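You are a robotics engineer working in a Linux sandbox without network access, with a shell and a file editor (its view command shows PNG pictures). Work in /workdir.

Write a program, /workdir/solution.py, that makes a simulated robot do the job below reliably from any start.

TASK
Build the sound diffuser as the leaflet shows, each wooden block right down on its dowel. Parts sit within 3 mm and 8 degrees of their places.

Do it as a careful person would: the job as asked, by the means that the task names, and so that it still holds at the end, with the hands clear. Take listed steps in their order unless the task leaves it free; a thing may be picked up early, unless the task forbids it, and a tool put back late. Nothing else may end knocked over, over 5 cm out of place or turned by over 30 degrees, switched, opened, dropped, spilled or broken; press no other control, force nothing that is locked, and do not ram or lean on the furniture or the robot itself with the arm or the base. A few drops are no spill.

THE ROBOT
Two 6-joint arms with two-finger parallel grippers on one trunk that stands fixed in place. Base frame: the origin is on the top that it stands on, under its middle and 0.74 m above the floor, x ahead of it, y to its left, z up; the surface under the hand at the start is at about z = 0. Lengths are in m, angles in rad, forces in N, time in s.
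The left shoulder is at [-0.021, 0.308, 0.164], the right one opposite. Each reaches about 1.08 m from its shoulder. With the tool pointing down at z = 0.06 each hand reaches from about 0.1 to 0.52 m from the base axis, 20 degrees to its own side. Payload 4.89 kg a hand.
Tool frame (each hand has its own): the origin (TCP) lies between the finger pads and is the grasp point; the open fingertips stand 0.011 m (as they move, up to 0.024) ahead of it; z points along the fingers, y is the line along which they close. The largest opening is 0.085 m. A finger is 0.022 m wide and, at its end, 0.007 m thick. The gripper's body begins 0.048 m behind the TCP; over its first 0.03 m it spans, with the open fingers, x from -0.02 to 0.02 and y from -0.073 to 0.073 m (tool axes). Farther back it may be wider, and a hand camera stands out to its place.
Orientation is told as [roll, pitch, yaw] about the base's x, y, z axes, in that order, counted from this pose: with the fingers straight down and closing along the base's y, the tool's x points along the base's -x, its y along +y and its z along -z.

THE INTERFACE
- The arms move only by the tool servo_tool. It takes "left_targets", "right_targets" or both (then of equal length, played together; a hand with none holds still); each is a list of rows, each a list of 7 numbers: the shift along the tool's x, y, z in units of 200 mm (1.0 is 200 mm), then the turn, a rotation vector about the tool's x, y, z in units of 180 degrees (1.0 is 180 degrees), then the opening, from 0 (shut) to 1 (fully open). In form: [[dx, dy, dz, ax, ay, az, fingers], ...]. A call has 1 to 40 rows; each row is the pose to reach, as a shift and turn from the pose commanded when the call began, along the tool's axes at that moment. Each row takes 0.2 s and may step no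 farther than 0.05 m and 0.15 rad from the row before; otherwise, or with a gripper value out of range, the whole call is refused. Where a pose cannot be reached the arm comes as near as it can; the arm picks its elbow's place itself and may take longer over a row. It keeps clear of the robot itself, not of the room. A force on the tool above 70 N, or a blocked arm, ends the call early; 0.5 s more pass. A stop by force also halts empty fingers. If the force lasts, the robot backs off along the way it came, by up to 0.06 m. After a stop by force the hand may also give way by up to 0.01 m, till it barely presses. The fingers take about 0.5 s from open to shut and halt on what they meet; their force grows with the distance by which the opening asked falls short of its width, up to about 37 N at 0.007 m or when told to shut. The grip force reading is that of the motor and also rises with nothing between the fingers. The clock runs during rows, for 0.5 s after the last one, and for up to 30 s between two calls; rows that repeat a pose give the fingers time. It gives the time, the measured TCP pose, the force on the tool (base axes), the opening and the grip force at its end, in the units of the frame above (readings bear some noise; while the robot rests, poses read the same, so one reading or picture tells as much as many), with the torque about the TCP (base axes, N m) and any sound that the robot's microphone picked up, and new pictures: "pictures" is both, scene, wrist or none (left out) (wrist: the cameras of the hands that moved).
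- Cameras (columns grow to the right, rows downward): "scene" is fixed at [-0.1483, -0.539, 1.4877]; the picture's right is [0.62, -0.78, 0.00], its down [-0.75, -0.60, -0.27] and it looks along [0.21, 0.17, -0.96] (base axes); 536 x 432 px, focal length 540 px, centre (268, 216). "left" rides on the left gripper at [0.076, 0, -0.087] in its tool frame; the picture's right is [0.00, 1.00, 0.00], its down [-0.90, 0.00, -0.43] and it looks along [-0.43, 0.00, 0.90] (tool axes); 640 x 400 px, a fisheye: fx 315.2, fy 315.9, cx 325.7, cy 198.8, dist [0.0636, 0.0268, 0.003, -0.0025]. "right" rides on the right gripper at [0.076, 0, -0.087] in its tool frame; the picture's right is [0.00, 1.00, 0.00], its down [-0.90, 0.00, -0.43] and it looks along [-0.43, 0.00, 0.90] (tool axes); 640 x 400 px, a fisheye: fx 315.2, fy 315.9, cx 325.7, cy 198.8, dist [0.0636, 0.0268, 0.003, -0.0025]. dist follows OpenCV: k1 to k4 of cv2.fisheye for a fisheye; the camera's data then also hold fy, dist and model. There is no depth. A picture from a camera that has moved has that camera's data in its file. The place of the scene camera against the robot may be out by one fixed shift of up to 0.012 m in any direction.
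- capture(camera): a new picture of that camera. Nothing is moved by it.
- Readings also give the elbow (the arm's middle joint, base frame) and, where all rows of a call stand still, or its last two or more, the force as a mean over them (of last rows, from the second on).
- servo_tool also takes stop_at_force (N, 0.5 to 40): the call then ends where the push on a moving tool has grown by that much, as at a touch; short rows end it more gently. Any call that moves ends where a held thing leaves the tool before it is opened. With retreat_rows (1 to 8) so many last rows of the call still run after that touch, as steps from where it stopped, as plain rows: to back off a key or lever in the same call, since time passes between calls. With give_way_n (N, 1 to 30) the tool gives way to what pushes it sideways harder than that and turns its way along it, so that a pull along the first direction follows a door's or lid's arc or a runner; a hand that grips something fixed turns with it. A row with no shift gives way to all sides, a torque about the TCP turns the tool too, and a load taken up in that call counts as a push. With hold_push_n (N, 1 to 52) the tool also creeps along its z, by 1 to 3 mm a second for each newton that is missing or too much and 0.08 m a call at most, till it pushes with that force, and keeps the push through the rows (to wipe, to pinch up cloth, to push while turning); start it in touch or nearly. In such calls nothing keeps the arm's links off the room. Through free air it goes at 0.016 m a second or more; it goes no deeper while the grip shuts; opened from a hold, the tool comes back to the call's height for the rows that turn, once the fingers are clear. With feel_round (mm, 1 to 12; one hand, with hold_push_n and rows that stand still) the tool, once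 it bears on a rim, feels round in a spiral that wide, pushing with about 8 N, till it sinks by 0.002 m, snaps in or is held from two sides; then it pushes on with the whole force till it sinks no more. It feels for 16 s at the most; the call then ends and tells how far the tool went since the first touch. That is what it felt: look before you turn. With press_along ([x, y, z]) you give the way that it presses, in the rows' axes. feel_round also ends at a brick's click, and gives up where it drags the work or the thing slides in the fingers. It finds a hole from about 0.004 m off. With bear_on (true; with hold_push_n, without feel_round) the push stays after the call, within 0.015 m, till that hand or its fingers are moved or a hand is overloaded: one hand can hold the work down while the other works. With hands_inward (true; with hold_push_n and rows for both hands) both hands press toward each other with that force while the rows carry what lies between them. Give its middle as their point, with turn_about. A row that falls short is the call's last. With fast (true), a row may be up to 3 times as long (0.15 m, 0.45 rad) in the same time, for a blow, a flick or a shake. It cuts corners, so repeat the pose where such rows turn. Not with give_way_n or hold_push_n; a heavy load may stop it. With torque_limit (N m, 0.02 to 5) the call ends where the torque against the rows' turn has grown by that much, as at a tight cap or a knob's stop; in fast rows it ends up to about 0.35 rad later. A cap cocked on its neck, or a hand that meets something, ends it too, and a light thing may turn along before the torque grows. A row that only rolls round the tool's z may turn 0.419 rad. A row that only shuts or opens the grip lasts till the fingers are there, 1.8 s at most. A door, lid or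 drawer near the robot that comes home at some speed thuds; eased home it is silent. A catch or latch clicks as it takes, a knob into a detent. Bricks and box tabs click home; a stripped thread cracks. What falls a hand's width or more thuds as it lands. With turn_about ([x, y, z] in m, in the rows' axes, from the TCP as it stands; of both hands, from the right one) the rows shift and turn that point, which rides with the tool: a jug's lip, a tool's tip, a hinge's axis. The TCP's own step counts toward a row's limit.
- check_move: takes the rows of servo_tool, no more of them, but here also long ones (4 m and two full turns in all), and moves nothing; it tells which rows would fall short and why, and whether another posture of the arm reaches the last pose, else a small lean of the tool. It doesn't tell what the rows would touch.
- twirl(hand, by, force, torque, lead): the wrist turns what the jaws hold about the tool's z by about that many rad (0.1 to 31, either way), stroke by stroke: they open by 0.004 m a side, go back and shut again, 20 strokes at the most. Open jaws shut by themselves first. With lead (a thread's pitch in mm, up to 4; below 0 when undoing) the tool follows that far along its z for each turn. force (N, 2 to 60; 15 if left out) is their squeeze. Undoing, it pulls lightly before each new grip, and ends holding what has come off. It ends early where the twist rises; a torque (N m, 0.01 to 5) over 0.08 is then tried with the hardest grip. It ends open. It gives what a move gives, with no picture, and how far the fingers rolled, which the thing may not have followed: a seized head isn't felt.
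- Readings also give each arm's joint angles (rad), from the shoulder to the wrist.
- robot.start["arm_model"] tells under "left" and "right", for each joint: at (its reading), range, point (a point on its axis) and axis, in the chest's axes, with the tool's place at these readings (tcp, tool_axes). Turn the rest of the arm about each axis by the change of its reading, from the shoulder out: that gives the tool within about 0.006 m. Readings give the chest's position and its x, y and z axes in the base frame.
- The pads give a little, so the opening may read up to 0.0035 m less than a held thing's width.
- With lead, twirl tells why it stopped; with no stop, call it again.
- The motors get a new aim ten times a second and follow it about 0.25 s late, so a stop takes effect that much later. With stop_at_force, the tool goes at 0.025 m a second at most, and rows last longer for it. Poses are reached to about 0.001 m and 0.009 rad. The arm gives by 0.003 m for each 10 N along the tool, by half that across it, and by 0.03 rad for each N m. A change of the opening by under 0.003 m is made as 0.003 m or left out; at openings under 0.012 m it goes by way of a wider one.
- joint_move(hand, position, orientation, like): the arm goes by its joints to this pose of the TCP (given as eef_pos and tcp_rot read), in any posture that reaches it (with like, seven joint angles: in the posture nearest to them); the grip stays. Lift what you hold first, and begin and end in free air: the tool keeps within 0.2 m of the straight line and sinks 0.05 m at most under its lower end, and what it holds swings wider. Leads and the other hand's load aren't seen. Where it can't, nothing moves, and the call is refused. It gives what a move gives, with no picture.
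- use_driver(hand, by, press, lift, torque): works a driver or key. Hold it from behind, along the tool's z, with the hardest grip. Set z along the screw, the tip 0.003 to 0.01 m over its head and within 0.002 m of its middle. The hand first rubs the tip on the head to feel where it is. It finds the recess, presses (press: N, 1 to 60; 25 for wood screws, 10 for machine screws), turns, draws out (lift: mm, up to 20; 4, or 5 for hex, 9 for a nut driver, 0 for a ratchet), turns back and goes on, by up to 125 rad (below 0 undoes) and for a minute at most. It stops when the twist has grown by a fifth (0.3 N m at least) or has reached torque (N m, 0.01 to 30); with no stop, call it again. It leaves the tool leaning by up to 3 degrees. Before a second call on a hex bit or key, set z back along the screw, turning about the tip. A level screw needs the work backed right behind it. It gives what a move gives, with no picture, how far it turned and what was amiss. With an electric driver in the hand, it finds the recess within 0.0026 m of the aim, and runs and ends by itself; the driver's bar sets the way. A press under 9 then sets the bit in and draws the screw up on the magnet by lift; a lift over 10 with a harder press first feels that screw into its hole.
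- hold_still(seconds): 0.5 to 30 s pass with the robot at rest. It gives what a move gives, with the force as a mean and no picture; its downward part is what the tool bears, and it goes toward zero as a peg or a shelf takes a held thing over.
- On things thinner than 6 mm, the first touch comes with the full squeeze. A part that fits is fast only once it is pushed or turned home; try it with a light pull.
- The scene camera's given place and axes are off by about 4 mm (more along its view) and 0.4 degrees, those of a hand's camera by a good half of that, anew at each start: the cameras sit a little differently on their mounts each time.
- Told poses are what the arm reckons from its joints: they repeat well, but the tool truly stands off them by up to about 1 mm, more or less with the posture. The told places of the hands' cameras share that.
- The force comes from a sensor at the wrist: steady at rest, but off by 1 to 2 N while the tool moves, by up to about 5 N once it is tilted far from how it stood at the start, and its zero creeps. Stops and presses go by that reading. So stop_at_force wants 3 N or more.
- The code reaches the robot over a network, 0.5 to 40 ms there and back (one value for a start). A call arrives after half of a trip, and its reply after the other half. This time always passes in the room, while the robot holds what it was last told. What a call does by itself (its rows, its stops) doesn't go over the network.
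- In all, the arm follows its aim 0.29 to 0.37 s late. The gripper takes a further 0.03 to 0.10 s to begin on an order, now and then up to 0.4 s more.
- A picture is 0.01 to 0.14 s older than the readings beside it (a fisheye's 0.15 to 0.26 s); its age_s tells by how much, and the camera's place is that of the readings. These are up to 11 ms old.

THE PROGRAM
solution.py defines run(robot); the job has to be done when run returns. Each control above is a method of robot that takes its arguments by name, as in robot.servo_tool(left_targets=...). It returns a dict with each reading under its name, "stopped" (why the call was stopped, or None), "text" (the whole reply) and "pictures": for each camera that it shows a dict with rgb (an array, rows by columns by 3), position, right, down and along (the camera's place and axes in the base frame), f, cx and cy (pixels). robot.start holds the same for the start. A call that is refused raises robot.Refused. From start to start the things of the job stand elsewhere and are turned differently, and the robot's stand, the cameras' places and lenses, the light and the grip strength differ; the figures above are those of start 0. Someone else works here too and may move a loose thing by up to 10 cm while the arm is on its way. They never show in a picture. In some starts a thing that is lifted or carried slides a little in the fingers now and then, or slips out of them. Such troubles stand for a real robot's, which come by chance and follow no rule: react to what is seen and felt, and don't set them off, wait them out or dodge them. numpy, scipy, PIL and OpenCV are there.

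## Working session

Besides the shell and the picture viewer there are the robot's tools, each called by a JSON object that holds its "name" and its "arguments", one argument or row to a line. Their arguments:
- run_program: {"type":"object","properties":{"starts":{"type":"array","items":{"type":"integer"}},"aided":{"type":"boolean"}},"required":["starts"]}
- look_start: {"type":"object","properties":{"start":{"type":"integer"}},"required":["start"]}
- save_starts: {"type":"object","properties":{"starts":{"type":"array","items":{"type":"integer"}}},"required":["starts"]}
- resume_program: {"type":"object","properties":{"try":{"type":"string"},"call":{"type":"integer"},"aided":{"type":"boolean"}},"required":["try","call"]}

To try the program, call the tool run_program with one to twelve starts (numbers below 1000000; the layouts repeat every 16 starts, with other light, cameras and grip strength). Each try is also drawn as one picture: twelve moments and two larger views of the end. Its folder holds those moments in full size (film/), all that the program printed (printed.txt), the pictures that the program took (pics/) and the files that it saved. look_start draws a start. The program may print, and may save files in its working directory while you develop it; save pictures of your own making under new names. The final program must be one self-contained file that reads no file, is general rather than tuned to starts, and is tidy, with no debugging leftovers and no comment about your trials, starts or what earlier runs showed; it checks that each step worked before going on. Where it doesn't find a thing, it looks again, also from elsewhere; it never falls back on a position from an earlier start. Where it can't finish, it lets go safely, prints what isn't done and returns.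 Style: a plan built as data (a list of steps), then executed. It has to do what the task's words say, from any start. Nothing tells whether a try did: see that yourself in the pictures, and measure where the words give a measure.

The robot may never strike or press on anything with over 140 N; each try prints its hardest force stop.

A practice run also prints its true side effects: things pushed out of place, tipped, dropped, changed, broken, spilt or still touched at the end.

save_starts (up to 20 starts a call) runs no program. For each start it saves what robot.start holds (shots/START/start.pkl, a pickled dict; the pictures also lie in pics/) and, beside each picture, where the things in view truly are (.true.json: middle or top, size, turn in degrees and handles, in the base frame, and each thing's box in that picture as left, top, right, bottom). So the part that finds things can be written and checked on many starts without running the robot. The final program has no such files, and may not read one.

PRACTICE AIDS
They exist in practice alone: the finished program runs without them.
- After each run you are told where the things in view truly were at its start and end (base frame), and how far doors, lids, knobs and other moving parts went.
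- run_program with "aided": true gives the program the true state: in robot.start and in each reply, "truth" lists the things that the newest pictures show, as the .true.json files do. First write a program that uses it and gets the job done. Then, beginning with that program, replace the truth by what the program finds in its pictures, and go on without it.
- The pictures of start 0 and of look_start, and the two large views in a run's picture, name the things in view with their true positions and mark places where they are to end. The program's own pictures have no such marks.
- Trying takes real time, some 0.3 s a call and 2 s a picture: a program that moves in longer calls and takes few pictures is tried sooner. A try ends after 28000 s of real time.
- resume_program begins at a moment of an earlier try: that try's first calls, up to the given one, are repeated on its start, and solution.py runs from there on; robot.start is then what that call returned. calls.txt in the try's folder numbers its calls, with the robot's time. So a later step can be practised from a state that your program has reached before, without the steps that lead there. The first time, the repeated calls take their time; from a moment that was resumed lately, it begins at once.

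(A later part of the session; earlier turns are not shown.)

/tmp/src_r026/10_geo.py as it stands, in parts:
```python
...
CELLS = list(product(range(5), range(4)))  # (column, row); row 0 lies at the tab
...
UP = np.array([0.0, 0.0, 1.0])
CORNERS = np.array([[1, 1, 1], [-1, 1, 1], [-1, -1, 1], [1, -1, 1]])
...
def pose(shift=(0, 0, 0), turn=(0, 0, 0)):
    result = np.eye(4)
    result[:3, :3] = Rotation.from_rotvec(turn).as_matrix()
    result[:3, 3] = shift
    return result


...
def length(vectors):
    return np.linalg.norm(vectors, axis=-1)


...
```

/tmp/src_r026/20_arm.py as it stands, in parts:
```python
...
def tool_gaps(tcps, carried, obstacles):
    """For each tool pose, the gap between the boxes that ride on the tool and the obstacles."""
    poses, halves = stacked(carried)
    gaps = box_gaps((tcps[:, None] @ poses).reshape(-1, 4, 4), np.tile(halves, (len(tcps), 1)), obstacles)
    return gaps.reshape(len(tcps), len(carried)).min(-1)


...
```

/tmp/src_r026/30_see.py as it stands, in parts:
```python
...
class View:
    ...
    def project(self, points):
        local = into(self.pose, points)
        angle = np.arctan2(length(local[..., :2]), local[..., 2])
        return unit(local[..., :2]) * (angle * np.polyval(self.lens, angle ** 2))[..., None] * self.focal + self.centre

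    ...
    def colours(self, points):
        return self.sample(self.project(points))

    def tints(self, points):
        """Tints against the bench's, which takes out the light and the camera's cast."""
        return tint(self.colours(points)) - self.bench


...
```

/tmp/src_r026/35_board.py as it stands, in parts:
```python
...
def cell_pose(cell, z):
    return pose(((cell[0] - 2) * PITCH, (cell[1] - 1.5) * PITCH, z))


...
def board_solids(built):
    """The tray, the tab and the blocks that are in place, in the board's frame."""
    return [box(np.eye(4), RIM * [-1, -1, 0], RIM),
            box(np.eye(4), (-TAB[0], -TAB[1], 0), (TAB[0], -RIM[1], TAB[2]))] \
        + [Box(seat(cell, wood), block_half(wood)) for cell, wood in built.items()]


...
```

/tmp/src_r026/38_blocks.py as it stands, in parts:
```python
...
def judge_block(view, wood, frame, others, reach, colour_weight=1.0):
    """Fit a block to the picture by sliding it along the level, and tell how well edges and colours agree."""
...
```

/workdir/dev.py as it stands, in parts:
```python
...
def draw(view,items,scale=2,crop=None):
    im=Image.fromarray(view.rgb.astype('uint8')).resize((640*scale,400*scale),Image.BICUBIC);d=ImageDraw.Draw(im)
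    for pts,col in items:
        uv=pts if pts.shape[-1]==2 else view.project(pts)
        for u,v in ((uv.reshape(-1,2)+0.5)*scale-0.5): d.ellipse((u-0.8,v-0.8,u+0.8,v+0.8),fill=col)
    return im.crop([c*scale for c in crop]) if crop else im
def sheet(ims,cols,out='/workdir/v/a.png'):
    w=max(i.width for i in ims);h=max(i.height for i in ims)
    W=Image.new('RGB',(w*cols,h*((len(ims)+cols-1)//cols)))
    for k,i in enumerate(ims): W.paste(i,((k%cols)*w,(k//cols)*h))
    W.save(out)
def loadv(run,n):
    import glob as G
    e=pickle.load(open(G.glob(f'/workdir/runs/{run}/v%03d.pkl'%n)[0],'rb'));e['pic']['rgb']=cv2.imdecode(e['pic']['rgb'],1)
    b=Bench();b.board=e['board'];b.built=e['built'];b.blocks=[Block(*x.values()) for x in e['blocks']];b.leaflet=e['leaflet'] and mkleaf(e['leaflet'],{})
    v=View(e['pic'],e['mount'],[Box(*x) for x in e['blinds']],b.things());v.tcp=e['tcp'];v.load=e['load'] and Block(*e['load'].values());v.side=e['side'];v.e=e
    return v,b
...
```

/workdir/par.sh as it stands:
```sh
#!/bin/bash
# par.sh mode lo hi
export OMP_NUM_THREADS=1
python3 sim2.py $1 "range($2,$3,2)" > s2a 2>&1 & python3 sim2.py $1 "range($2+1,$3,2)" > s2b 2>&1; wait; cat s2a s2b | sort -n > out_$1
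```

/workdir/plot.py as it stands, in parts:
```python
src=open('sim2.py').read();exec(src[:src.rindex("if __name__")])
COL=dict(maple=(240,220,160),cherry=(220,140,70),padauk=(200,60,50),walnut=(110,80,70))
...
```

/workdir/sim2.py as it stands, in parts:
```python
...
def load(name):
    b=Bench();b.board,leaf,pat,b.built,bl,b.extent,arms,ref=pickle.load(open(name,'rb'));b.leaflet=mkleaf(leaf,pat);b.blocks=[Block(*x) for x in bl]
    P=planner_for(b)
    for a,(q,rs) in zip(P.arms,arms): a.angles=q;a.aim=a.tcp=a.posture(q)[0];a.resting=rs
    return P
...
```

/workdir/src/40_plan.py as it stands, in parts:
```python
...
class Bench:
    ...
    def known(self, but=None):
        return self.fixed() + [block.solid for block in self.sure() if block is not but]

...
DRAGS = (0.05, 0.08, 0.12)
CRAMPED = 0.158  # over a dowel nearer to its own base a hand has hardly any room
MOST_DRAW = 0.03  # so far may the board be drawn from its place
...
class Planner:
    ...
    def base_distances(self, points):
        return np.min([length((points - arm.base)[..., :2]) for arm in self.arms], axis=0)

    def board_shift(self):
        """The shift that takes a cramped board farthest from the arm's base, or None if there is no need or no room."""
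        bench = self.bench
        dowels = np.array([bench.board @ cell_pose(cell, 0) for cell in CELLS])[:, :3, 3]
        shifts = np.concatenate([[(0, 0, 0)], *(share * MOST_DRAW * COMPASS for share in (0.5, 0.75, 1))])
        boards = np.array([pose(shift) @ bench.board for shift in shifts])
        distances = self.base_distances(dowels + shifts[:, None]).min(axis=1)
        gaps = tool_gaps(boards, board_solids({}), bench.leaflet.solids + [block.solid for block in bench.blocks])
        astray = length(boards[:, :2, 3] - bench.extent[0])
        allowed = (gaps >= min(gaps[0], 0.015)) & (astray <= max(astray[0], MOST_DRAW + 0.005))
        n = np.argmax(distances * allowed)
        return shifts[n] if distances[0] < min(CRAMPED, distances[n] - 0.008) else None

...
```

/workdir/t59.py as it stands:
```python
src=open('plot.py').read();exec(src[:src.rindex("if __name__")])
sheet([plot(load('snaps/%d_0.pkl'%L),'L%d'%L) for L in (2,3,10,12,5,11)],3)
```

```bash
cd /workdir; cat > t62.py <<'E'
src=open('plot.py').read();exec(src[:src.rindex("if __name__")])
for L in (12,10):
    P=load('snaps/%d_0.pkl'%L);b=P.bench
    D=np.array([b.board@cell_pose(c,0) for c in CELLS])[:,:3,3]
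    for d in (.0225,.03):
        print(L,d,[(h,round(float(P.base_distances(D+s).min()),3),round(float(tool_gaps((pose(s)@b.board)[None],board_solids({}),b.leaflet.solids+[x.solid for x in b.blocks])[0]),3)) for h in range(-60,91,15) for s in [d*np.array([np.cos(np.radians(h)),np.sin(np.radians(h)),0])]])
E
python3 t62.py; sed -n 120,183p src/10_geo.py
```

```text
12 0.0225 [(-60, 0.129, 0.033), (-45, 0.135, 0.029), (-30, 0.141, 0.027), (-15, 0.146, 0.026), (0, 0.15, 0.026), (15, 0.154, 0.023), (30, 0.156, 0.017), (45, 0.157, 0.012), (60, 0.157, 0.007), (75, 0.156, 0.003), (90, 0.153, 0.001)]
12 0.03 [(-60, 0.128, 0.028), (-45, 0.136, 0.023), (-30, 0.143, 0.02), (-15, 0.15, 0.018), (0, 0.156, 0.019), (15, 0.16, 0.021), (30, 0.163, 0.015), (45, 0.165, 0.008), (60, 0.164, 0.002), (75, 0.163, -0.003), (90, 0.159, -0.006)]
10 0.0225 [(-60, 0.165, 0.022), (-45, 0.169, 0.023), (-30, 0.172, 0.019), (-15, 0.173, 0.016), (0, 0.174, 0.014), (15, 0.172, 0.014), (30, 0.17, 0.016), (45, 0.165, 0.019), (60, 0.16, 0.018), (75, 0.154, 0.015), (90, 0.148, 0.015)]
10 0.03 [(-60, 0.17, 0.016), (-45, 0.175, 0.019), (-30, 0.179, 0.013), (-15, 0.181, 0.009), (0, 0.181, 0.007), (15, 0.18, 0.007), (30, 0.175, 0.009), (45, 0.169, 0.013), (60, 0.162, 0.013), (75, 0.155, 0.008), (90, 0.147, 0.008)]
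    frame = pose((start + end) / 2)
    frame[:3, :3] = np.column_stack([across, np.cross(along, across), along])
    return Box(frame, np.array([0, 0, length(end - start) / 2]) + 0.9 * radius)


def moved(frame, boxes):
    return [Box(frame @ b.pose, b.half) for b in boxes]


def grown(boxes, by):
    return [Box(b.pose, b.half + by) for b in boxes]


def stacked(boxes):
    return np.array([b.pose for b in boxes]).reshape(-1, 4, 4), np.array([b.half for b in boxes]).reshape(-1, 3)


def box_gaps(poses, halves, others):
    """The gap (up to 0.05 m) from each box to the nearest of the others, by separating axes."""
    gaps = np.full(len(poses), 0.05)
    other_poses, other_halves = stacked(others)
    near = point_gaps(poses[:, :3, 3], others) < length(halves)[:, None] + 0.05
    i, j = np.nonzero(near)
    a, b = poses[i, :3, :3].transpose(0, 2, 1), other_poses[j, :3, :3].transpose(0, 2, 1)
    axes = np.concatenate([a, b, unit(np.cross(a[:, :, None], b[:, None]).reshape(-1, 9, 3))], axis=1)
    span = abs(np.einsum("nak,nk->na", axes, poses[i, :3, 3] - other_poses[j, :3, 3]))
    for sides, half in ((a, halves[i]), (b, other_halves[j])):
        span -= np.einsum("nas,ns->na", abs(axes @ sides.transpose(0, 2, 1)), half)
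    np.minimum.at(gaps, i, np.where(length(axes) > 0.5, span, -1).max(axis=1))
    return gaps


def point_gaps(points, boxes):
    """The distance from each point to each box."""
    poses, halves = stacked(boxes)
    local = (points - poses[:, None, :3, 3]) @ poses[:, :3, :3]
    return length(np.maximum(abs(local) - halves[:, None], 0)).T


def rod_gaps(points, rods):
    """The distance from each point to the nearest rod, given as (start, end, radius)."""
    gaps = []
    for start, end, radius in rods:
        axis, offset = (end - start)[..., None, :], points - start[..., None, :]
        along = np.clip((offset * axis).sum(-1) / (axis * axis).sum(-1), 0, 1)
        gaps.append(length(offset - along[..., None] * axis) - radius)
    return np.min(gaps, axis=0)


def ray_depths(eye, rays, boxes):
    """How many times each ray fits between the eye and the first box that it meets."""
    poses, halves = stacked(boxes)
    start = (eye - poses[:, None, :3, 3]) @ poses[:, :3, :3]
    way = rays.reshape(-1, 3) @ poses[:, :3, :3] + 1e-12
    a, b = (-halves[:, None] - start) / way, (halves[:, None] - start) / way
    enter, leave = np.minimum(a, b).max(-1), np.maximum(a, b).min(-1)
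    return np.where((enter < leave) & (enter > 0), enter, np.inf).min(0, initial=np.inf).reshape(rays.shape[:-1])


def hidden(eye, points, boxes):
    """Tell for each point whether a box stands between it and the eye."""
    return ray_depths(eye, points - eye, boxes) < 1
```

```bash
cd /workdir; sed -i 's/min(gaps\[0\], 0.015)/min(gaps[0], 0.012)/; s/^CRAMPED = 0.158/CRAMPED = 0.155/' src/40_plan.py; ./build.sh src/dbg.py
```

```text
(no output)
```

{"name": "run_program", "arguments": {
  "starts": [98,99,106,108]
}}

```text
start 98: the program ran to its end; ended at 1343 s after 499 calls; force stops 0; side effects: none; picture: runs/027_start98/film.png
truly, at the start (base frame, m): dowel board middle [0.256, -0.305, 0.016], turned -93.0 degrees; padauk block middle [0.36, -0.74, 0.04], turned -179.0 degrees; maple block middle [0.192, -0.664, 0.015], turned -156.0 degrees; walnut block middle [0.482, -0.666, 0.053], turned -101.0 degrees; cherry block middle [0.151, -0.764, 0.028], turned 9.0 degrees; padauk block middle [0.283, -0.582, 0.04], turned -101.0 degrees; cherry block middle [0.118, -0.54, 0.028], turned -65.0 degrees; walnut block middle [0.416, -0.595, 0.053], turned -108.0 degrees; cherry block middle [0.291, 0.099, 0.028], turned 37.0 degrees; padauk block middle [0.28, -0.471, 0.04], turned 177.0 degrees; maple block middle [0.206, -0.509, 0.015], turned -100.0 degrees; walnut block middle [0.416, -0.46, 0.053], turned -121.0 degrees; maple block middle [0.201, 0.107, 0.015], turned -80.0 degrees; padauk block middle [0.394, 0.014, 0.04], turned -76.0 degrees; maple block middle [0.318, 0.025, 0.015], turned -89.0 degrees; walnut block middle [0.372, -0.057, 0.053], turned -56.0 degrees
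truly, at the end (base frame, m): dowel board middle [0.286, -0.304, 0.016], turned -95.0 degrees; padauk block middle [0.35, -0.393, 0.058], turned -95.0 degrees; maple block middle [0.36, -0.268, 0.033], turned 86.0 degrees; walnut block middle [0.357, -0.31, 0.071], turned 175.0 degrees; cherry block middle [0.322, -0.222, 0.046], turned -4.0 degrees; padauk block middle [0.312, -0.347, 0.058], turned 85.0 degrees; cherry block middle [0.354, -0.351, 0.046], turned 85.0 degrees; walnut block middle [0.318, -0.264, 0.071], turned 85.0 degrees; cherry block middle [0.315, -0.306, 0.046], turned -95.0 degrees; padauk block middle [0.363, -0.226, 0.058], turned 175.0 degrees; maple block middle [0.277, -0.261, 0.033], turned -94.0 degrees; walnut block middle [0.279, -0.219, 0.071], turned 176.0 degrees; maple block middle [0.308, -0.39, 0.033], turned 175.0 degrees; padauk block middle [0.273, -0.303, 0.058], turned 175.0 degrees; maple block middle [0.27, -0.345, 0.033], turned -95.0 degrees; walnut block middle [0.267, -0.386, 0.071], turned 85.0 degrees
The diffuser is built.

start 99: the program ran to its end; ended at 1575 s after 590 calls; force stops 0; side effects: none; picture: runs/027_start99/film.png
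truly, at the start (base frame, m): dowel board middle [0.268, -0.4, 0.016], turned -93.0 degrees; padauk block middle [0.33, -0.878, 0.04], turned -88.0 degrees; maple block middle [0.042, -0.715, 0.015], turned -43.0 degrees; walnut block middle [0.276, -0.781, 0.053], turned -128.0 degrees; cherry block middle [0.092, -0.825, 0.028], turned 179.0 degrees; padauk block middle [0.297, -0.698, 0.04], turned -75.0 degrees; cherry block middle [0.178, -0.663, 0.028], turned -90.0 degrees; walnut block middle [0.372, -0.687, 0.053], turned -87.0 degrees; cherry block middle [0.41, 0.026, 0.028], turned -112.0 degrees; padauk block middle [0.245, -0.604, 0.04], turned -71.0 degrees; maple block middle [0.109, -0.532, 0.015], turned -22.0 degrees; walnut block middle [0.362, -0.577, 0.053], turned -97.0 degrees; maple block middle [0.181, 0.005, 0.015], turned -93.0 degrees; padauk block middle [0.413, -0.07, 0.04], turned 88.0 degrees; maple block middle [0.257, -0.123, 0.015], turned -102.0 degrees; walnut block middle [0.432, -0.168, 0.053], turned -78.0 degrees
truly, at the end (base frame, m): dowel board middle [0.299, -0.399, 0.016], turned -92.0 degrees; padauk block middle [0.373, -0.317, 0.058], turned -92.0 degrees; maple block middle [0.372, -0.36, 0.033], turned 178.0 degrees; walnut block middle [0.284, -0.482, 0.071], turned 88.0 degrees; cherry block middle [0.369, -0.443, 0.046], turned 178.0 degrees; padauk block middle [0.368, -0.485, 0.058], turned -2.0 degrees; cherry block middle [0.331, -0.316, 0.046], turned 179.0 degrees; walnut block middle [0.371, -0.401, 0.071], turned -2.0 degrees; cherry block middle [0.328, -0.4, 0.046], turned 88.0 degrees; padauk block middle [0.327, -0.442, 0.058], turned 178.0 degrees; maple block middle [0.285, -0.441, 0.033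], turned 88.0 degrees; walnut block middle [0.329, -0.358, 0.071], turned 87.0 degrees; maple block middle [0.326, -0.484, 0.033], turned 88.0 degrees; padauk block middle [0.286, -0.399, 0.058], turned 88.0 degrees; maple block middle [0.247, -0.314, 0.033], turned 88.0 degrees; walnut block middle [0.289, -0.315, 0.071], turned 89.0 degrees
the walnut block slipped from the fingers; trying anew
The diffuser is built.

start 106: the program ran to its end; ended at 1758 s after 677 calls; force stops 0; side effects: none; picture: runs/027_start106/film.png
truly, at the start (base frame, m): dowel board middle [0.286, -0.512, 0.016], turned -7.0 degrees; padauk block middle [0.293, -0.958, 0.04], turned 124.0 degrees; maple block middle [0.284, -0.878, 0.015], turned -63.0 degrees; walnut block middle [0.42, -0.854, 0.053], turned -70.0 degrees; cherry block middle [0.056, -0.931, 0.028], turned -55.0 degrees; padauk block middle [0.298, -0.785, 0.04], turned -67.0 degrees; cherry block middle [0.102, -0.767, 0.028], turned -125.0 degrees; walnut block middle [0.377, -0.772, 0.053], turned -89.0 degrees; cherry block middle [0.338, -0.172, 0.028], turned 134.0 degrees; padauk block middle [0.279, -0.709, 0.04], turned -118.0 degrees; maple block middle [0.149, -0.683, 0.015], turned 107.0 degrees; walnut block middle [0.387, -0.687, 0.053], turned -94.0 degrees; maple block middle [0.157, -0.161, 0.015], turned -116.0 degrees; padauk block middle [0.461, -0.174, 0.04], turned -51.0 degrees; maple block middle [0.127, -0.26, 0.015], turned -85.0 degrees; walnut block middle [0.376, -0.249, 0.053], turned -105.0 degrees
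truly, at the end (base frame, m): dowel board middle [0.312, -0.526, 0.016], turned -7.0 degrees; padauk block middle [0.404, -0.466, 0.058], turned 82.0 degrees; maple block middle [0.352, -0.544, 0.033], turned 172.0 degrees; walnut block middle [0.393, -0.55, 0.071], turned 82.0 degrees; cherry block middle [0.388, -0.591, 0.046], turned -98.0 degrees; padauk block middle [0.357, -0.502, 0.058], turned -97.0 degrees; cherry block middle [0.363, -0.461, 0.046], turned 172.0 degrees; walnut block middle [0.321, -0.455, 0.071], turned -7.0 degrees; cherry block middle [0.316, -0.497, 0.046], turned -7.0 degrees; padauk block middle [0.31, -0.539, 0.058], turned -97.0 degrees; maple block middle [0.398, -0.508, 0.033], turned 82.0 degrees; walnut block middle [0.227, -0.527, 0.071], turned 83.0 degrees; maple block middle [0.269, -0.533, 0.033], turned 172.0 degrees; padauk block middle [0.263, -0.575, 0.058], turned -97.0 degrees; maple block middle [0.279, -0.449, 0.033], turned 173.0 degrees; walnut block middle [0.346, -0.585, 0.071], turned -97.0 degrees
the maple block slipped from the fingers; trying anew
the maple block cannot be taken as planned; trying anew
the cherry block slipped from the fingers; trying anew
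a pose is out of the right arm's reach; trying anew
the right arm was held up on its way; trying anew
the cherry block slipped from the fingers; trying anew
the cherry block slipped from the fingers; trying anew
the walnut block slipped from the fingers; trying anew
the walnut block slipped from the fingers; trying anew
the walnut block cannot be taken as planned; trying anew
the walnut block cannot be taken as planned; trying anew
The diffuser is built.

start 108: the program ran to its end; ended at 1402 s after 530 calls; force stops 0; side effects: none; picture: runs/027_start108/film.png
truly, at the start (base frame, m): dowel board middle [0.195, -0.218, 0.016], turned 105.0 degrees; padauk block middle [0.336, -0.679, 0.04], turned 30.0 degrees; maple block middle [0.216, -0.572, 0.015], turned -59.0 degrees; walnut block middle [0.434, -0.541, 0.053], turned -101.0 degrees; cherry block middle [0.114, -0.699, 0.028], turned 175.0 degrees; padauk block middle [0.3, -0.518, 0.04], turned -58.0 degrees; cherry block middle [0.218, -0.484, 0.028], turned 56.0 degrees; walnut block middle [0.444, -0.481, 0.053], turned -89.0 degrees; cherry block middle [0.394, 0.1, 0.028], turned -70.0 degrees; padauk block middle [0.371, -0.33, 0.04], turned -102.0 degrees; maple block middle [0.297, -0.447, 0.015], turned -91.0 degrees; walnut block middle [0.386, -0.409, 0.053], turned 2.0 degrees; maple block middle [0.142, 0.172, 0.015], turned -79.0 degrees; padauk block middle [0.309, 0.104, 0.04], turned 71.0 degrees; maple block middle [0.153, -0.011, 0.015], turned -104.0 degrees; walnut block middle [0.394, 0.01, 0.053], turned -106.0 degrees
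truly, at the end (base frame, m): dowel board middle [0.226, -0.203, 0.016], turned 103.0 degrees; padauk block middle [0.138, -0.137, 0.058], turned 103.0 degrees; maple block middle [0.179, -0.127, 0.033], turned -167.0 degrees; walnut block middle [0.27, -0.15, 0.071], turned 13.0 degrees; cherry block middle [0.26, -0.109, 0.046], turned 13.0 degrees; padauk block middle [0.188, -0.169, 0.058], turned 13.0 degrees; cherry block middle [0.279, -0.19, 0.046], turned -77.0 degrees; walnut block middle [0.257, -0.282, 0.071], turned 13.0 degrees; cherry block middle [0.216, -0.291, 0.046], turned -77.0 degrees; padauk block middle [0.175, -0.301, 0.058], turned 103.0 degrees; maple block middle [0.166, -0.259, 0.033], turned -77.0 degrees; walnut block middle [0.207, -0.25, 0.071], turned 103.0 degrees; maple block middle [0.229, -0.159, 0.033], turned -77.0 degrees; padauk block middle [0.288, -0.231, 0.058], turned 103.0 degrees; maple block middle [0.248, -0.241, 0.033], turned -167.0 degrees; walnut block middle [0.219, -0.118, 0.071], turned 103.0 degrees
the maple block slipped from the fingers; trying anew
The diffuser is built.
```

```bash
cd /workdir; (./par.sh slips 0 64; ./par.sh shove 0 32) > /dev/null 2>&1 & for s in 98 108; do grep -A14 " DRAW " runs/027_start$s/log.txt | cut -c1-150; done; for s in 99 106; do grep "DRAW" runs/027_start$s/log.txt; done; grep -h -B7 -A3 "held up\|not reached" runs/027_start106/log.txt | cut -c1-330 | head -50; for s in 98 99 106 108; do grep -c FEEL runs/027_start$s/log.txt; done
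```

```text
 258.0 DRAW right (0.2654 -0.3052 0.0000 y-92.8) (0.2954 -0.3052 0.0000 y-92.8) (-0.0420 0.0000 0.0427 y180.0)
 266.8   view 25 right (0.2678 -0.2641 0.1862 y87.0) cpu 41
 266.8     fit_board [0.2 -1.3 -0.1 mm 1 -2 -6 mrad] 0.95 143
 273.1   view 26 right (0.2664 -0.2628 0.0774 y87.0) cpu 41
 273.1     fit_board [0.3 0.1 0.2 mm 1 -1 0 mrad] 0.97 88
 275.3    lower False h 0.0000 dz -0.3 [-0.2 -0.0 0.3 mm 3 0 -2 mrad] [0.1, -0.3, 0.7]
 276.3    width 0.0519
 282.6   view 27 right (0.2959 -0.2636 0.1861 y87.0) cpu 41
 282.6     fit_board [0.4 -0.2 -0.2 mm 1 -2 -9 mrad] 0.93 140
 282.6    seat [] waiting set()
 282.6 DRAWN (0.2939 -0.3060 0.0000 y-93.6)
 282.6   planned maple (1, 3) 0.21 cpu 45
 282.6 PICK right maple m (0.193 -0.664 0.015 z1.00) m0.89/d0.31/p1.2 lean 0.00 -> (1, 3) (0.3594 -0.2681 0.0330 y-93.6) z1   slant 0.0
 293.3   view 28 right (0.1924 -0.6645 0.1749 y-155.9) cpu 45
 299.8   view 29 right (0.1920 -0.6630 0.0683 y-156.3) cpu 46
 165.3 DRAW right (0.1873 -0.2213 0.0000 y105.2) (0.2133 -0.2063 0.0000 y105.2) (0.0420 0.0000 0.0427 y180.0)
 175.5   view 17 right (0.1760 -0.1808 0.1857 y-74.8) cpu 19
 175.5     fit_board [0.5 0.0 -0.2 mm 0 -1 4 mrad] 0.93 115
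 181.8   view 18 right (0.1764 -0.1804 0.0781 y-74.8) cpu 19
 181.8     fit_board [0.1 0.0 0.1 mm -1 0 -0 mrad] 0.99 100
 184.1    lower False h 0.0000 dz 0.0 [-0.3 0.0 -0.0 mm -3 4 3 mrad] [0.0, 0.3, 0.4]
 185.2    width 0.0521
 191.6   view 19 right (0.2009 -0.1650 0.1856 y-74.6) cpu 19
 191.6     fit_board [-0.4 0.4 -0.2 mm -0 -1 -14 mrad] 0.92 113
 191.6    seat [] waiting set()
 191.6 DRAWN (0.2128 -0.2062 0.0000 y104.6)
 191.6   planned maple (4, 2) 0.69 cpu 24
 191.6 PICK right maple m (0.215 -0.571 0.015 z1.00) m0.92/d0.34/p1.2 lean 0.20 -> (4, 2) (0.1713 -0.1302 0.0330 y-165.4) z1   slant 0.0
 213.2   view 20 right (0.2169 -0.5727 0.1768 y-58.6) cpu 24
 219.9   view 21 right (0.2174 -0.5736 0.0691 y-59.1) cpu 25
 249.2 DRAW right (0.2769 -0.3989 0.0000 y-92.5) (0.3069 -0.3989 0.0000 y-92.5) (0.0447 -0.0000 0.0444 y-0.0)
 275.8 DRAWN (0.3083 -0.3997 0.0000 y-91.8)
 156.7 DRAW right (0.2866 -0.5032 0.0000 y-7.7) (0.3126 -0.5182 0.0000 y-7.7) (0.0420 0.0000 0.0427 y180.0)
 183.0 DRAWN (0.3125 -0.5165 0.0000 y-7.8)
 859.7   view 93 right (0.1685 -0.8020 0.1826 y-27.1) cpu 130
 866.3   view 94 right (0.1688 -0.8017 0.0738 y-27.1) cpu 130
 869.1    stop (0.1597 -0.7981 0.0734 y-88.0) [2.6, 0.5, -0.7] 0.0581  ['right hand out of reach, approached as far as the arm can: row 9 (row 9: joint 6 at its end (1 is at the shoulder); short by 0.001 m and 0.07 rad)']
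 869.1   ! lower a pose is out of the right arm's reach
 869.1   ! reach_for a pose is out of the right arm's reach
 869.1   ! pick a pose is out of the right arm's reach
 870.9    stop (0.1590 -0.7974 0.0745 y-88.3) [2.5, 0.7, -0.5] 0.0581  ['right hand out of reach, approached as far as the arm can: row 1 (row 1: joint 6 at its end (1 is at the shoulder); short by 0.006 m and 0.122 rad)']
 870.9   ! rise the right arm was held up on its way
 871.8    hole c~ (0.157 -0.796 0.020 z-0.00) m0.89/d0.15/p1.2
 871.8   planned cherry (2, 0) 1.06 cpu 133
 871.8 PICK right cherry c~ (0.157 -0.796 0.020 z-0.00) m0.89/d0.15/p1.2 lean 0.79 -> None (0.2057 -0.8775 0.0275 y0.0) z1   slant 0.0
6
1
4
4
```

```bash
cd /workdir; n=$(grep -n "view 93 " runs/027_start106/log.txt | cut -d: -f1); sed -n "$((n-32)),$((n+12))p" runs/027_start106/log.txt | cut -c1-190; echo ....; grep -n "walnut block cannot" runs/027_start106/log.txt | head -3;  n=$(grep -n "walnut block cannot" runs/027_start106/log.txt | head -1| cut -d: -f1); sed -n "$((n-22)),$((n+30))p" runs/027_start106/log.txt | cut -c1-190; cat src/38_blocks.py
```

```text
 753.2     fit_board [-1.0 -0.3 -0.4 mm -1 0 -1 mrad] 0.92 132
 759.5     fit_block [0.0 -0.2 0.1 mm 1 4 -1 mrad] 1.00 35
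 759.5   view 83 right (0.3632 -0.4603 0.1133 y172.4) cpu 111
 759.5     fit_board [0.2 -0.2 -0.2 mm -1 -1 1 mrad] 0.87 99
 763.4    lower True h -0.0050 dz 0.5 [-0.1 -0.2 -0.5 mm -2 1 0 mrad] [0.0, 0.1, 0.4]
 767.0   view 84 right (0.3633 -0.4611 0.2184 y172.4) cpu 111
 767.0     fit_board [-0.1 -0.1 -0.1 mm 1 -1 -1 mrad] 0.92 155
 767.0    seat [(3, 3)] waiting set()
 767.0   planned cherry (2, 0) 0.03 cpu 114
 767.0 PICK right cherry c (0.176 -0.877 0.028 z1.00) m0.00/d0.27/p1.2 lean 0.00 -> (2, 0) (0.3037 -0.5792 0.0455 y-7.9) z1   slant 0.0
 777.0   view 85 right (0.1762 -0.8771 0.2014 y30.3) cpu 114
 783.7   view 86 right (0.1758 -0.8772 0.0923 y30.3) cpu 114
 786.3    lower False h 0.0000 dz 0.1 [0.6 0.3 -0.1 mm -2 -2 -3 mrad] [0.3, 0.6, 0.3]
 788.9    stop (0.1759 -0.8777 0.2010 y29.8) [0.7, 0.2, -0.5] 0.03 stopped in row 4 (right hand): the held thing left the tool; the commanded pose is now the measured one []
 788.9   ! rise the cherry block slipped from the fingers
 788.9   ! pick the cherry block slipped from the fingers
 788.9 LOST cherry (0.1759 -0.8777 0.2010 y29.8)
 792.7   view 87 right (0.1809 -0.8974 0.2533 y29.9) cpu 115
 792.7    new ['p (0.293 -0.958 0.040 z1.00) m0.87/d0.34/p0.0', 'p (0.299 -0.785 0.040 z1.00) m0.84/d0.34/p0.0']
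 792.7    lacking [0, 1, 1, 0] missing ['p? (0.278 -0.707 0.040 z1.00) m0.78/d0.29/p1.2', 'c? (0.176 -0.878 0.028 z1.00) m0.00/d1.00/p0.0']
 792.7    fallen ['padauk', 'cherry'] [] cpu 119
 803.2   view 88 right (0.3393 -0.7428 0.2862 y149.6) cpu 119
 803.2    new ['p (0.279 -0.708 0.040 z1.00) m0.87/d0.37/p0.0', 'c (0.375 -0.730 0.027 z1.00) m0.78/d0.38/p0.0']
 803.2    lacking [0, 1, 0, 0] missing ['c? (0.375 -0.730 0.027 z1.00) m0.78/d0.38/p1.0', 'c? (0.176 -0.878 0.028 z1.00) m0.00/d1.00/p0.0']
 803.2    fallen ['cherry'] ['c~ (0.157 -0.795 0.020 z0.00) m0.89/d0.42/p0.0'] cpu 124
 818.3   view 89 right (0.2145 -0.8271 0.1789 y-30.1) cpu 125
 828.2   view 90 right (0.0993 -0.7627 0.1789 y149.8) cpu 125
 835.1   view 91 right (0.2161 -0.7887 0.1789 y30.0) cpu 126
 845.0   view 92 right (0.0988 -0.8018 0.1780 y-150.1) cpu 127
 845.0    hole c~ (0.158 -0.796 0.020 z0.00) m0.89/d0.28/p0.4
 845.0   planned cherry (2, 0) 1.11 cpu 129
 845.0 PICK right cherry c~ (0.158 -0.796 0.020 z0.00) m0.89/d0.28/p0.4 lean 0.59 -> None (0.2057 -0.8775 0.0275 y150.0) z1   slant 0.0
 859.7   view 93 right (0.1685 -0.8020 0.1826 y-27.1) cpu 130
 866.3   view 94 right (0.1688 -0.8017 0.0738 y-27.1) cpu 130
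 869.1    stop (0.1597 -0.7981 0.0734 y-88.0) [2.6, 0.5, -0.7] 0.0581  ['right hand out of reach, approached as far as the arm can: row 9 (row 9: joint 6 at its end (1 is at the shoulder); s
 869.1   ! lower a pose is out of the right arm's reach
 869.1   ! reach_for a pose is out of the right arm's reach
 869.1   ! pick a pose is out of the right arm's reach
 870.9    stop (0.1590 -0.7974 0.0745 y-88.3) [2.5, 0.7, -0.5] 0.0581  ['right hand out of reach, approached as far as the arm can: row 1 (row 1: joint 6 at its end (1 is at the shoulder); s
 870.9   ! rise the right arm was held up on its way
 871.8    hole c~ (0.157 -0.796 0.020 z-0.00) m0.89/d0.15/p1.2
 871.8   planned cherry (2, 0) 1.06 cpu 133
 871.8 PICK right cherry c~ (0.157 -0.796 0.020 z-0.00) m0.89/d0.15/p1.2 lean 0.79 -> None (0.2057 -0.8775 0.0275 y0.0) z1   slant 0.0
 882.9   view 95 right (0.1426 -0.7894 0.1788 y-28.2) cpu 134
 889.5   view 96 right (0.1430 -0.7868 0.0713 y-28.2) cpu 134
....
539:1530.7   ! reach_for the walnut block cannot be taken as planned
540:1530.7   ! pick the walnut block cannot be taken as planned
545:1539.3   ! reach_for the walnut block cannot be taken as planned
1459.1    lacking [0, 0, 0, 0] missing []
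1459.1    fallen [] [] cpu 207
1459.1   planned walnut (4, 1) 0.03 cpu 211
1459.1 PICK right walnut w (0.216 -0.221 0.053 z1.00) m0.89/d0.27/p0.9 lean 0.00 -> (4, 1) (0.3928 -0.5482 0.0705 y-7.9) z1   slant 0.0
1475.4   view 164 right (0.2161 -0.2213 0.2510 y-6.3) cpu 212
1482.0   view 165 right (0.2156 -0.2200 0.1426 y-5.8) cpu 212
1484.7    lower False h 0.0000 dz 0.4 [-0.4 0.4 -0.4 mm 2 2 -4 mrad] [0.2, 0.6, -0.2]
1496.6     fit_block [0.3 1.4 -3.1 mm -2 5 -7 mrad] 0.90 44
1496.6    SLID [0.3 1.4 -3.1 mm -2 5 -7 mrad]
1496.6   view 166 right (0.3929 -0.5483 0.2680 y172.3) cpu 212
1496.6     fit_board [0.0 0.6 0.5 mm 1 2 -2 mrad] 0.87 126
1500.7     fit_block [-0.1 -0.4 -0.4 mm -0 4 -4 mrad] 0.94 46
1500.7   view 167 right (0.3926 -0.5491 0.2175 y172.3) cpu 213
1500.7     fit_board [0.3 -0.4 -0.0 mm -3 -1 -1 mrad] 0.87 110
1507.9    lower True h -0.0050 dz -0.4 [-0.4 -0.2 0.4 mm -1 1 -0 mrad] [0.5, 0.3, 0.2]
1511.6   view 168 right (0.3926 -0.5486 0.2722 y172.3) cpu 213
1511.6     fit_board [-0.3 0.1 0.5 mm 1 2 0 mrad] 0.87 132
1511.6    seat [(4, 1)] waiting set()
1511.6   planned walnut (3, 0) 0.12 cpu 216
1511.6 PICK right walnut w (0.376 -0.249 0.052 z1.00) m0.95/d0.33/p0.9 lean 0.00 -> (3, 0) (0.3454 -0.5837 0.0705 y-8.0) z1   slant 0.0
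1523.8   view 169 right (0.3762 -0.2491 0.2509 y-16.0) cpu 216
1530.7   view 170 right (0.3756 -0.2485 0.1425 y-16.0) cpu 217
1530.7   ! reach_for the walnut block cannot be taken as planned
1530.7   ! pick the walnut block cannot be taken as planned
1533.3    hole w~ (0.375 -0.248 0.052 z-1.00) m0.95/d0.20/p0.5
1533.3   planned walnut (3, 0) 3.11 cpu 220
1533.3 PICK right walnut w~ (0.375 -0.248 0.052 z-1.00) m0.95/d0.20/p0.5 lean 0.59 -> None (0.3557 -0.7575 0.0200 y-60.0) z0   slant 0.0
1539.3   view 171 right (0.3875 -0.2516 0.2424 y-16.0) cpu 220
1539.3   ! reach_for the walnut block cannot be taken as planned
1539.3   ! pick the walnut block cannot be taken as planned
1540.5   planned walnut (3, 0) 0.12 cpu 223
1540.5 PICK right walnut w (0.376 -0.249 0.052 z1.00) m0.95/d0.26/p0.3 lean 0.00 -> (3, 0) (0.3454 -0.5837 0.0705 y-8.0) z1   slant 0.0
1552.9   view 172 right (0.3765 -0.2496 0.2505 y164.0) cpu 223
1559.6   view 173 right (0.3750 -0.2485 0.1424 y164.0) cpu 223
1562.3    lower False h 0.0000 dz 0.8 [-0.5 0.4 -0.8 mm 2 2 2 mrad] [0.0, 0.7, 0.1]
1569.2     fit_block [0.2 0.9 0.6 mm -6 2 -6 mrad] 0.94 46
1569.2   view 174 right (0.3463 -0.5832 0.2680 y172.1) cpu 224
1569.2     fit_board [0.3 -0.2 0.7 mm 3 0 2 mrad] 0.93 155
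1572.4     fit_block [0.4 -0.3 -0.3 mm -2 -1 -4 mrad] 0.94 46
1572.4   view 175 right (0.3453 -0.5866 0.2398 y172.1) cpu 224
1572.4     fit_board [0.4 -0.3 0.5 mm 2 -2 -0 mrad] 0.95 151
1581.5    lower True h -0.0050 dz -0.4 [-0.6 0.2 0.5 mm -3 1 -1 mrad] [0.1, 1.0, 0.1]
1585.2   view 176 right (0.3453 -0.5859 0.2697 y172.6) cpu 224
1585.2     fit_board [-0.4 0.4 0.4 mm 4 -1 -0 mrad] 0.93 175
1585.2    seat [(3, 0)] waiting set()
1585.2   planned walnut (0, 1) 0.48 cpu 227
1585.2 PICK right walnut w (0.286 -0.245 0.052 z1.00) m0.80/d0.18/p1.2 lean 0.20 -> (0, 1) (0.2266 -0.5248 0.0705 y172.0) z1   slant 0.0
1592.0   view 177 right (0.2835 -0.2450 0.2529 y178.8) cpu 227
1598.6   view 178 right (0.2829 -0.2440 0.1456 y178.8) cpu 227
1601.3    lower False h 0.0000 dz -1.1 [0.7 -0.1 1.0 mm -1 1 -4 mrad] [0.2, 0.8, -0.5]
1613.5     fit_block [0.9 -0.4 -0.3 mm -2 7 -5 mrad] 0.96 47
1613.5   view 179 right (0.2302 -0.5256 0.2694 y-7.7) cpu 228
1613.5     fit_board [0.6 -2.1 0.6 mm 1 -4 0 mrad] 0.91 95
# ------------------------------------------------------------------ the loose blocks

TOP_TINTS = {"maple": (-0.27, -0.17, 0.48), "cherry": (0.11, 0.07, 0.14),
             "padauk": (0.42, -0.27, -0.13), "walnut": (-0.06, -0.25, -0.42)}
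SIDE_TINTS = {"maple": (0.04, -0.04, -0.4), "cherry": (0.36, 0.24, -0.8),
              "padauk": (0.74, -0.12, -1.1), "walnut": (0.17, -0.07, -1.4)}
TRAY_TINT = (-0.31, -0.41, 0.15)
SHADOW = np.array([-0.15, -0.25, -0.8])  # what the hand's shadow adds to a tint
FLIP = pose(turn=(np.pi, 0, 0))
FACES = np.concatenate([np.eye(3), -np.eye(3)])
FACE_SPOTS = np.array([[np.roll([sign, a, b], axis) for a, b in product((-0.6, 0, 0.6), repeat=2)]
                       for sign in (1, -1) for axis in range(3)])
SLOPES = (0.3, 0.985)  # how far up a face's normal points: between steep, slanting and level


@dataclass(eq=False)
class Block:
    """A loose block. Its frame lies in its middle, with z along its length and the hole toward -z."""
    wood: str
    pose: np.ndarray
    merit: float = 0.0  # how well the picture agreed
    distance: float = 1.0  # from the camera that measured it
    doubtful: bool = False  # seen badly, or perhaps no longer there
    proof: float = 0.0  # of which end has the hole
    cell: tuple = None  # of a built block that has to come off again

    @property
    def solid(self):
        return Box(self.pose, block_half(self.wood))

    @property
    def standing(self):
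        return self.pose[2, 2] > 0.99 and self.pose[2, 3] < HEIGHT[self.wood] / 2 + 0.005

    def note_ends(self, view, others):
        """Look for the hole, a dark spot in one end, and turn the frame round if it is in the other."""
        for sign in (1, -1):
            rings = np.concatenate([0.002 * CORNERS, 0.009 * CORNERS]) * [1, 1, 0]
            spots = out_of(self.pose, rings + sign * HEIGHT[self.wood] / 2 * UP)
            facing = unit(view.eye - spots.mean(0)) @ self.pose[:3, 2] * sign
            if facing > 0.45 and view.sees(spots, others).all():
                brightness = view.tints(spots)[:, 2]
                darkness = np.sort(brightness[4:])[1] - brightness[:4].mean()
                self.proof = min(self.proof - sign * facing * np.clip((darkness - 0.22) / 0.15, -1, 3), 1.2)
        if self.proof < 0:
            self.pose, self.proof = self.pose @ FLIP, min(-self.proof, 1.2)


def tint_miss(tints, expected):
    """How far tints lie from the expected one, given that they may be in shadow."""
    off, weights = tints - expected, np.array([1, 1, 0.4])
    shade = np.clip((off * SHADOW) @ weights ** 2 / (SHADOW ** 2 @ weights ** 2), 0, 1.3)
    return length((off - shade[..., None] * SHADOW) * weights) + 0.08 * shade


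def top_candidates(view, centre, radius, wood):
    """Poses at which the picture, laid flat at the height of such a block's top, shows a square of its size."""
    step = 0.002
    points = level_grid(centre, radius, HEIGHT[wood], step)
    colours = cv2.GaussianBlur(view.colours(points), (0, 0), 0.6)
    likely = view.frames(points) & (tint_miss(tint(cv2.blur(colours, (9, 9))) - view.bench, TOP_TINTS[wood]) < 0.3)
    rows, columns = np.nonzero(likely)
    if not len(rows):
        return []
    slopes = colour_slopes(colours)
    yaws = np.radians(np.arange(0, 180, 6))
    edges = []
    for yaw in yaws:
        across = length(slopes[0] * np.cos(yaw, dtype="f") + slopes[1] * np.sin(yaw, dtype="f"))
        along = length(slopes[1] * np.cos(yaw, dtype="f") - slopes[0] * np.sin(yaw, dtype="f"))
        edges.append(np.pad(np.maximum(across - along, 0) / (across + 0.06), 32))
    scores = []
    for n, yaw in enumerate(yaws[:15]):
        sides = []
        for axis, sign in product((0, 1), (1, -1)):
            normal = np.array([np.cos(yaw + axis * np.pi / 2), np.sin(yaw + axis * np.pi / 2)])
            spots = (sign * normal + np.outer(np.linspace(-0.75, 0.75, 6), normal[::-1] * [-1, 1])) * SIDE / 2 / step
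            strength = edges[(n + 15 * axis) % 30]
            offsets = np.rint(spots).astype(int) + 32
            sides.append(np.mean([strength[rows + dy, columns + dx] for dx, dy in offsets], axis=0))
        scores.append((np.mean(sides, axis=0) + np.min(sides, axis=0)) / 2)
    best = np.zeros(likely.shape)
    best[likely] = np.max(scores, axis=0)
    peaks = ((best == ndimage.maximum_filter(best, 9)) & (best > 0.24))[likely]
    return [on_table(*point[:2], yaw, HEIGHT[wood] / 2)
            for point, yaw in zip(points[likely][peaks], yaws[np.argmax(scores, axis=0)[peaks]])]


def face_misses(tints, wood):
    """How far tints lie from this wood's, on a face that is steep, slanting or level."""
    misses = [tint_miss(tints, shade) for shade in np.linspace(SIDE_TINTS[wood], TOP_TINTS[wood], 4)]
    return np.stack([np.min(misses[:2], axis=0), np.min(misses, axis=0), misses[-1]], axis=-1)


def judge_block(view, wood, frame, others, reach, colour_weight=1.0):
    """Fit a block to the picture by sliding it along the level, and tell how well edges and colours agree."""
    level = on_table(*frame[:2, 3], 0)
    solid = Box(np.linalg.inv(level) @ frame, block_half(wood))
    fit = fit_outline(view, level, block_outline(solid, into(level, view.eye)), [solid], others,
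                      (reach, reach, 0, 0, 0, 30 * reach))
    frame, misses = fit.pose @ solid.pose, []
    normals = FACES @ frame[:3, :3].T
    for normal, spots in zip(normals, out_of(frame, FACE_SPOTS[:, ::2] * solid.half)):
        shown, slope = view.sees(spots, others), np.digitize(normal[2], SLOPES)
        if normal[2] == normals[:, 2].max() and shown.sum() < 4:
            return Block(wood, frame)
        if unit(view.eye - spots.mean(0)) @ normal > 0.2 and shown.any():
            misses.append(face_misses(view.tints(spots[shown]), wood)[:, slope].mean() * (0.8, 0.8, 1)[slope])
    return Block(wood, frame, fit.support - colour_weight * max(misses, default=1), length(view.eye - frame[:3, 3]))


def fit_block(view, wood, frame, others, reach):
    """Fit a block in any pose to the picture; the reach is along its own axes."""
    edges = into(frame, block_outline(Box(frame, block_half(wood)), view.eye, 0.007))
    return fit_outline(view, frame, edges, [Box(np.eye(4), block_half(wood))], others, reach)


def seen_on_dowel(view, wood, place, others):
    """The place if the block sits right on it, the block's pose if it is turned or raised, or None if unclear."""
    fit = fit_block(view, wood, place, others, (0.001, 0.001, 0.003, 0, 0, 0.1))
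    for yaw in np.radians((0, 18, -18, 36, -36)):
        if fit.support < 0.85:
            other = fit_block(view, wood, place @ on_table(0, 0, yaw), others, (0.001, 0.001, 0.015, 0, 0, 0.2))
            if other.support > 0.7 and len(other.points) > max(1.3 * len(fit.points), 15):
                fit = other
    shift, turn = difference(place, fit.pose)
    if shift[2] < 0.008 and abs(turn[2]) < 0.1:
        return place if fit.support > 0.6 and len(fit.points) > 9 else None
    return fit.pose if fit.support > 0.7 and len(fit.points) > 15 else None


def find_standing(view, centre, radius, known, hints):
    """The blocks that one picture shows standing round this place, or where the hints have them."""
    guesses = [(wood, frame) for wood in HEIGHT
               for frame in top_candidates(view, centre, radius, wood) if frame[0, 3] > -0.1]
    guesses += [(hint.wood, hint.pose) for hint in hints if hint.standing]
    found = []
    for block in sorted((judge_block(view, *guess, known, 0.003) for guess in guesses), key=lambda block: -block.merit):
        others = known + [other.solid for other in found]
        if block.merit > 0.25 and box_gaps(*stacked([block.solid]), others)[0] > -0.004:
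            block = judge_block(view, block.wood, block.pose, others, 0.002)
            block.doubtful = block.merit < 0.37 + 0.8 * block.distance
            if block.merit > 0.5:
                found.append(block)
    return found
```

```bash
cd /workdir; cat > t63.py <<'E'
exec(open('dev.py').read())
ims=[]
for n in (169,170,171,173):
    v,b=loadv('027_start106',n);x=min(b.blocks,key=lambda x:length(x.pose[:2,3]-(.376,-.249)))
    x=judge_block(v,x.wood,x.pose,b.known(x),.005,.4);top=x.pose[:3,3]+UP*.0525
    rings=np.concatenate([0.002*CORNERS,0.009*CORNERS])*[1,1,0];sp=top+rings@x.pose[:3,:3].T
    br=v.tints(sp)[:,2];print(n,br,np.sort(br[4:])[1]-br[:4].mean(),v.colours(sp).round(3)[[0,4]])
    u,w=v.project(top[None])[0].round().astype(int);v.rgb=np.clip(v.rgb.astype(float)*2,0,255);ims.append(draw(v,[(sp,'cyan')],3,(u-70,w-60,u+70,w+60)))
sheet(ims,4)
E
python3 t63.py; sed -n 1,75p src/30_see.py
```

```text
169 [-0.5741 -0.5946 -0.6462 -0.6565 -0.434  -0.5701 -0.6827 -0.6556] -0.037774205 [[101.148  77.898  66.805]
 [119.875  89.469  75.281]]
170 [-1.7127 -1.6943 -1.6569 -1.7718 -0.969  -1.2275 -1.1053 -1.2011] 0.50782895 [[30.07  20.188 27.312]
 [73.711 54.047 48.672]]
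171 [-0.5616 -0.5778 -0.5788 -0.5313 -0.6078 -0.5517 -0.5634 -0.4579] -0.00097465515 [[118.344  89.487  76.919]
 [114.156  85.438  71.764]]
173 [-1.4863 -1.5359 -1.5794 -1.571  -0.9133 -1.1253 -1.0362 -1.2342] 0.4178524 [[38.012 28.    35.98 ]
 [79.781 57.605 52.787]]
# ------------------------------------------------------------------ pictures

BENCH_MIDDLE = 0.27  # ahead of the robot
HUE_WEIGHTS = np.array([[1 / 3, 1, 0], [1 / 3, -1, 1], [1 / 3, 0, -1]], np.float32)
Fit = namedtuple("Fit", "pose support missed points pixels normals")


class View:
    """A picture from a hand's fisheye camera, with the boxes of the robot that block its sight."""

    def __init__(self, picture, mount, blinds, things):
        axes = np.column_stack([picture["right"], picture["down"], picture["along"]])
        self.told = pose(picture["position"], Rotation.from_matrix(axes).as_rotvec())
        self.pose = self.told @ mount
        self.focal = np.array([picture["f"], picture["fy"]])
        self.centre = np.array([picture["cx"], picture["cy"]])
        self.lens = np.append(picture["dist"][::-1], 1)
        self.rgb = np.asarray(picture["rgb"], np.float32)
        self.blinds = blinds
        bench = level_grid((BENCH_MIDDLE, self.eye[1]), 0.4, 0.0, 0.015)[:, 13:-13].reshape(-1, 3)
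        shown = self.sees(bench, things)
        self.bench = np.median(tint(self.colours(bench[shown] if shown.any() else bench)), axis=0)

    @property
    def eye(self):
        return self.pose[:3, 3]

    def project(self, points):
        local = into(self.pose, points)
        angle = np.arctan2(length(local[..., :2]), local[..., 2])
        return unit(local[..., :2]) * (angle * np.polyval(self.lens, angle ** 2))[..., None] * self.focal + self.centre

    def rays(self, pixels):
        plane = (pixels - self.centre) / self.focal
        angle = length(plane)
        for _ in range(10):
            angle = length(plane) / np.polyval(self.lens, angle ** 2)
        local = np.append(unit(plane) * np.sin(angle)[..., None], np.cos(angle)[..., None], axis=-1)
        return local @ self.pose[:3, :3].T

    def frames(self, points):
        pixels = self.project(points)
        ahead = into(self.pose, points)[..., 2] > 0
        return ahead & ((pixels > 3) & (pixels < np.array(self.rgb.shape[1::-1]) - 4)).all(-1)

    def sees(self, points, boxes=()):
        return self.frames(points) & ~hidden(self.eye, points, [*self.blinds, *boxes])

    def sample(self, pixels):
        grid = pixels.reshape(len(pixels), -1, 2).astype(np.float32)
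        colours = cv2.remap(self.rgb, grid, None, cv2.INTER_LINEAR, borderMode=cv2.BORDER_REPLICATE)
        return colours.reshape(pixels.shape[:-1] + (3,))

    def colours(self, points):
        return self.sample(self.project(points))

    def tints(self, points):
        """Tints against the bench's, which takes out the light and the camera's cast."""
        return tint(self.colours(points)) - self.bench


def level_grid(centre, radius, z, step):
    axis = np.arange(-radius, radius, step)
    return np.stack(np.broadcast_arrays(centre[0] + axis, centre[1] + axis[:, None], z), axis=-1)


def tint(colours):
    """Red against green, green against blue, and brightness, as logarithms."""
    red, green, blue = np.moveaxis(np.log(colours + 4), -1, 0)
    return np.stack([red - green, green - blue, np.log(colours.mean(-1) + 4)], axis=-1)


def contrast(a, b):
    """How unlike two colours are, for their brightness; a change of hue counts more than one of shade."""
    return length((a - b) @ HUE_WEIGHTS) / ((a + b).mean(-1) / 2 + 25)
```

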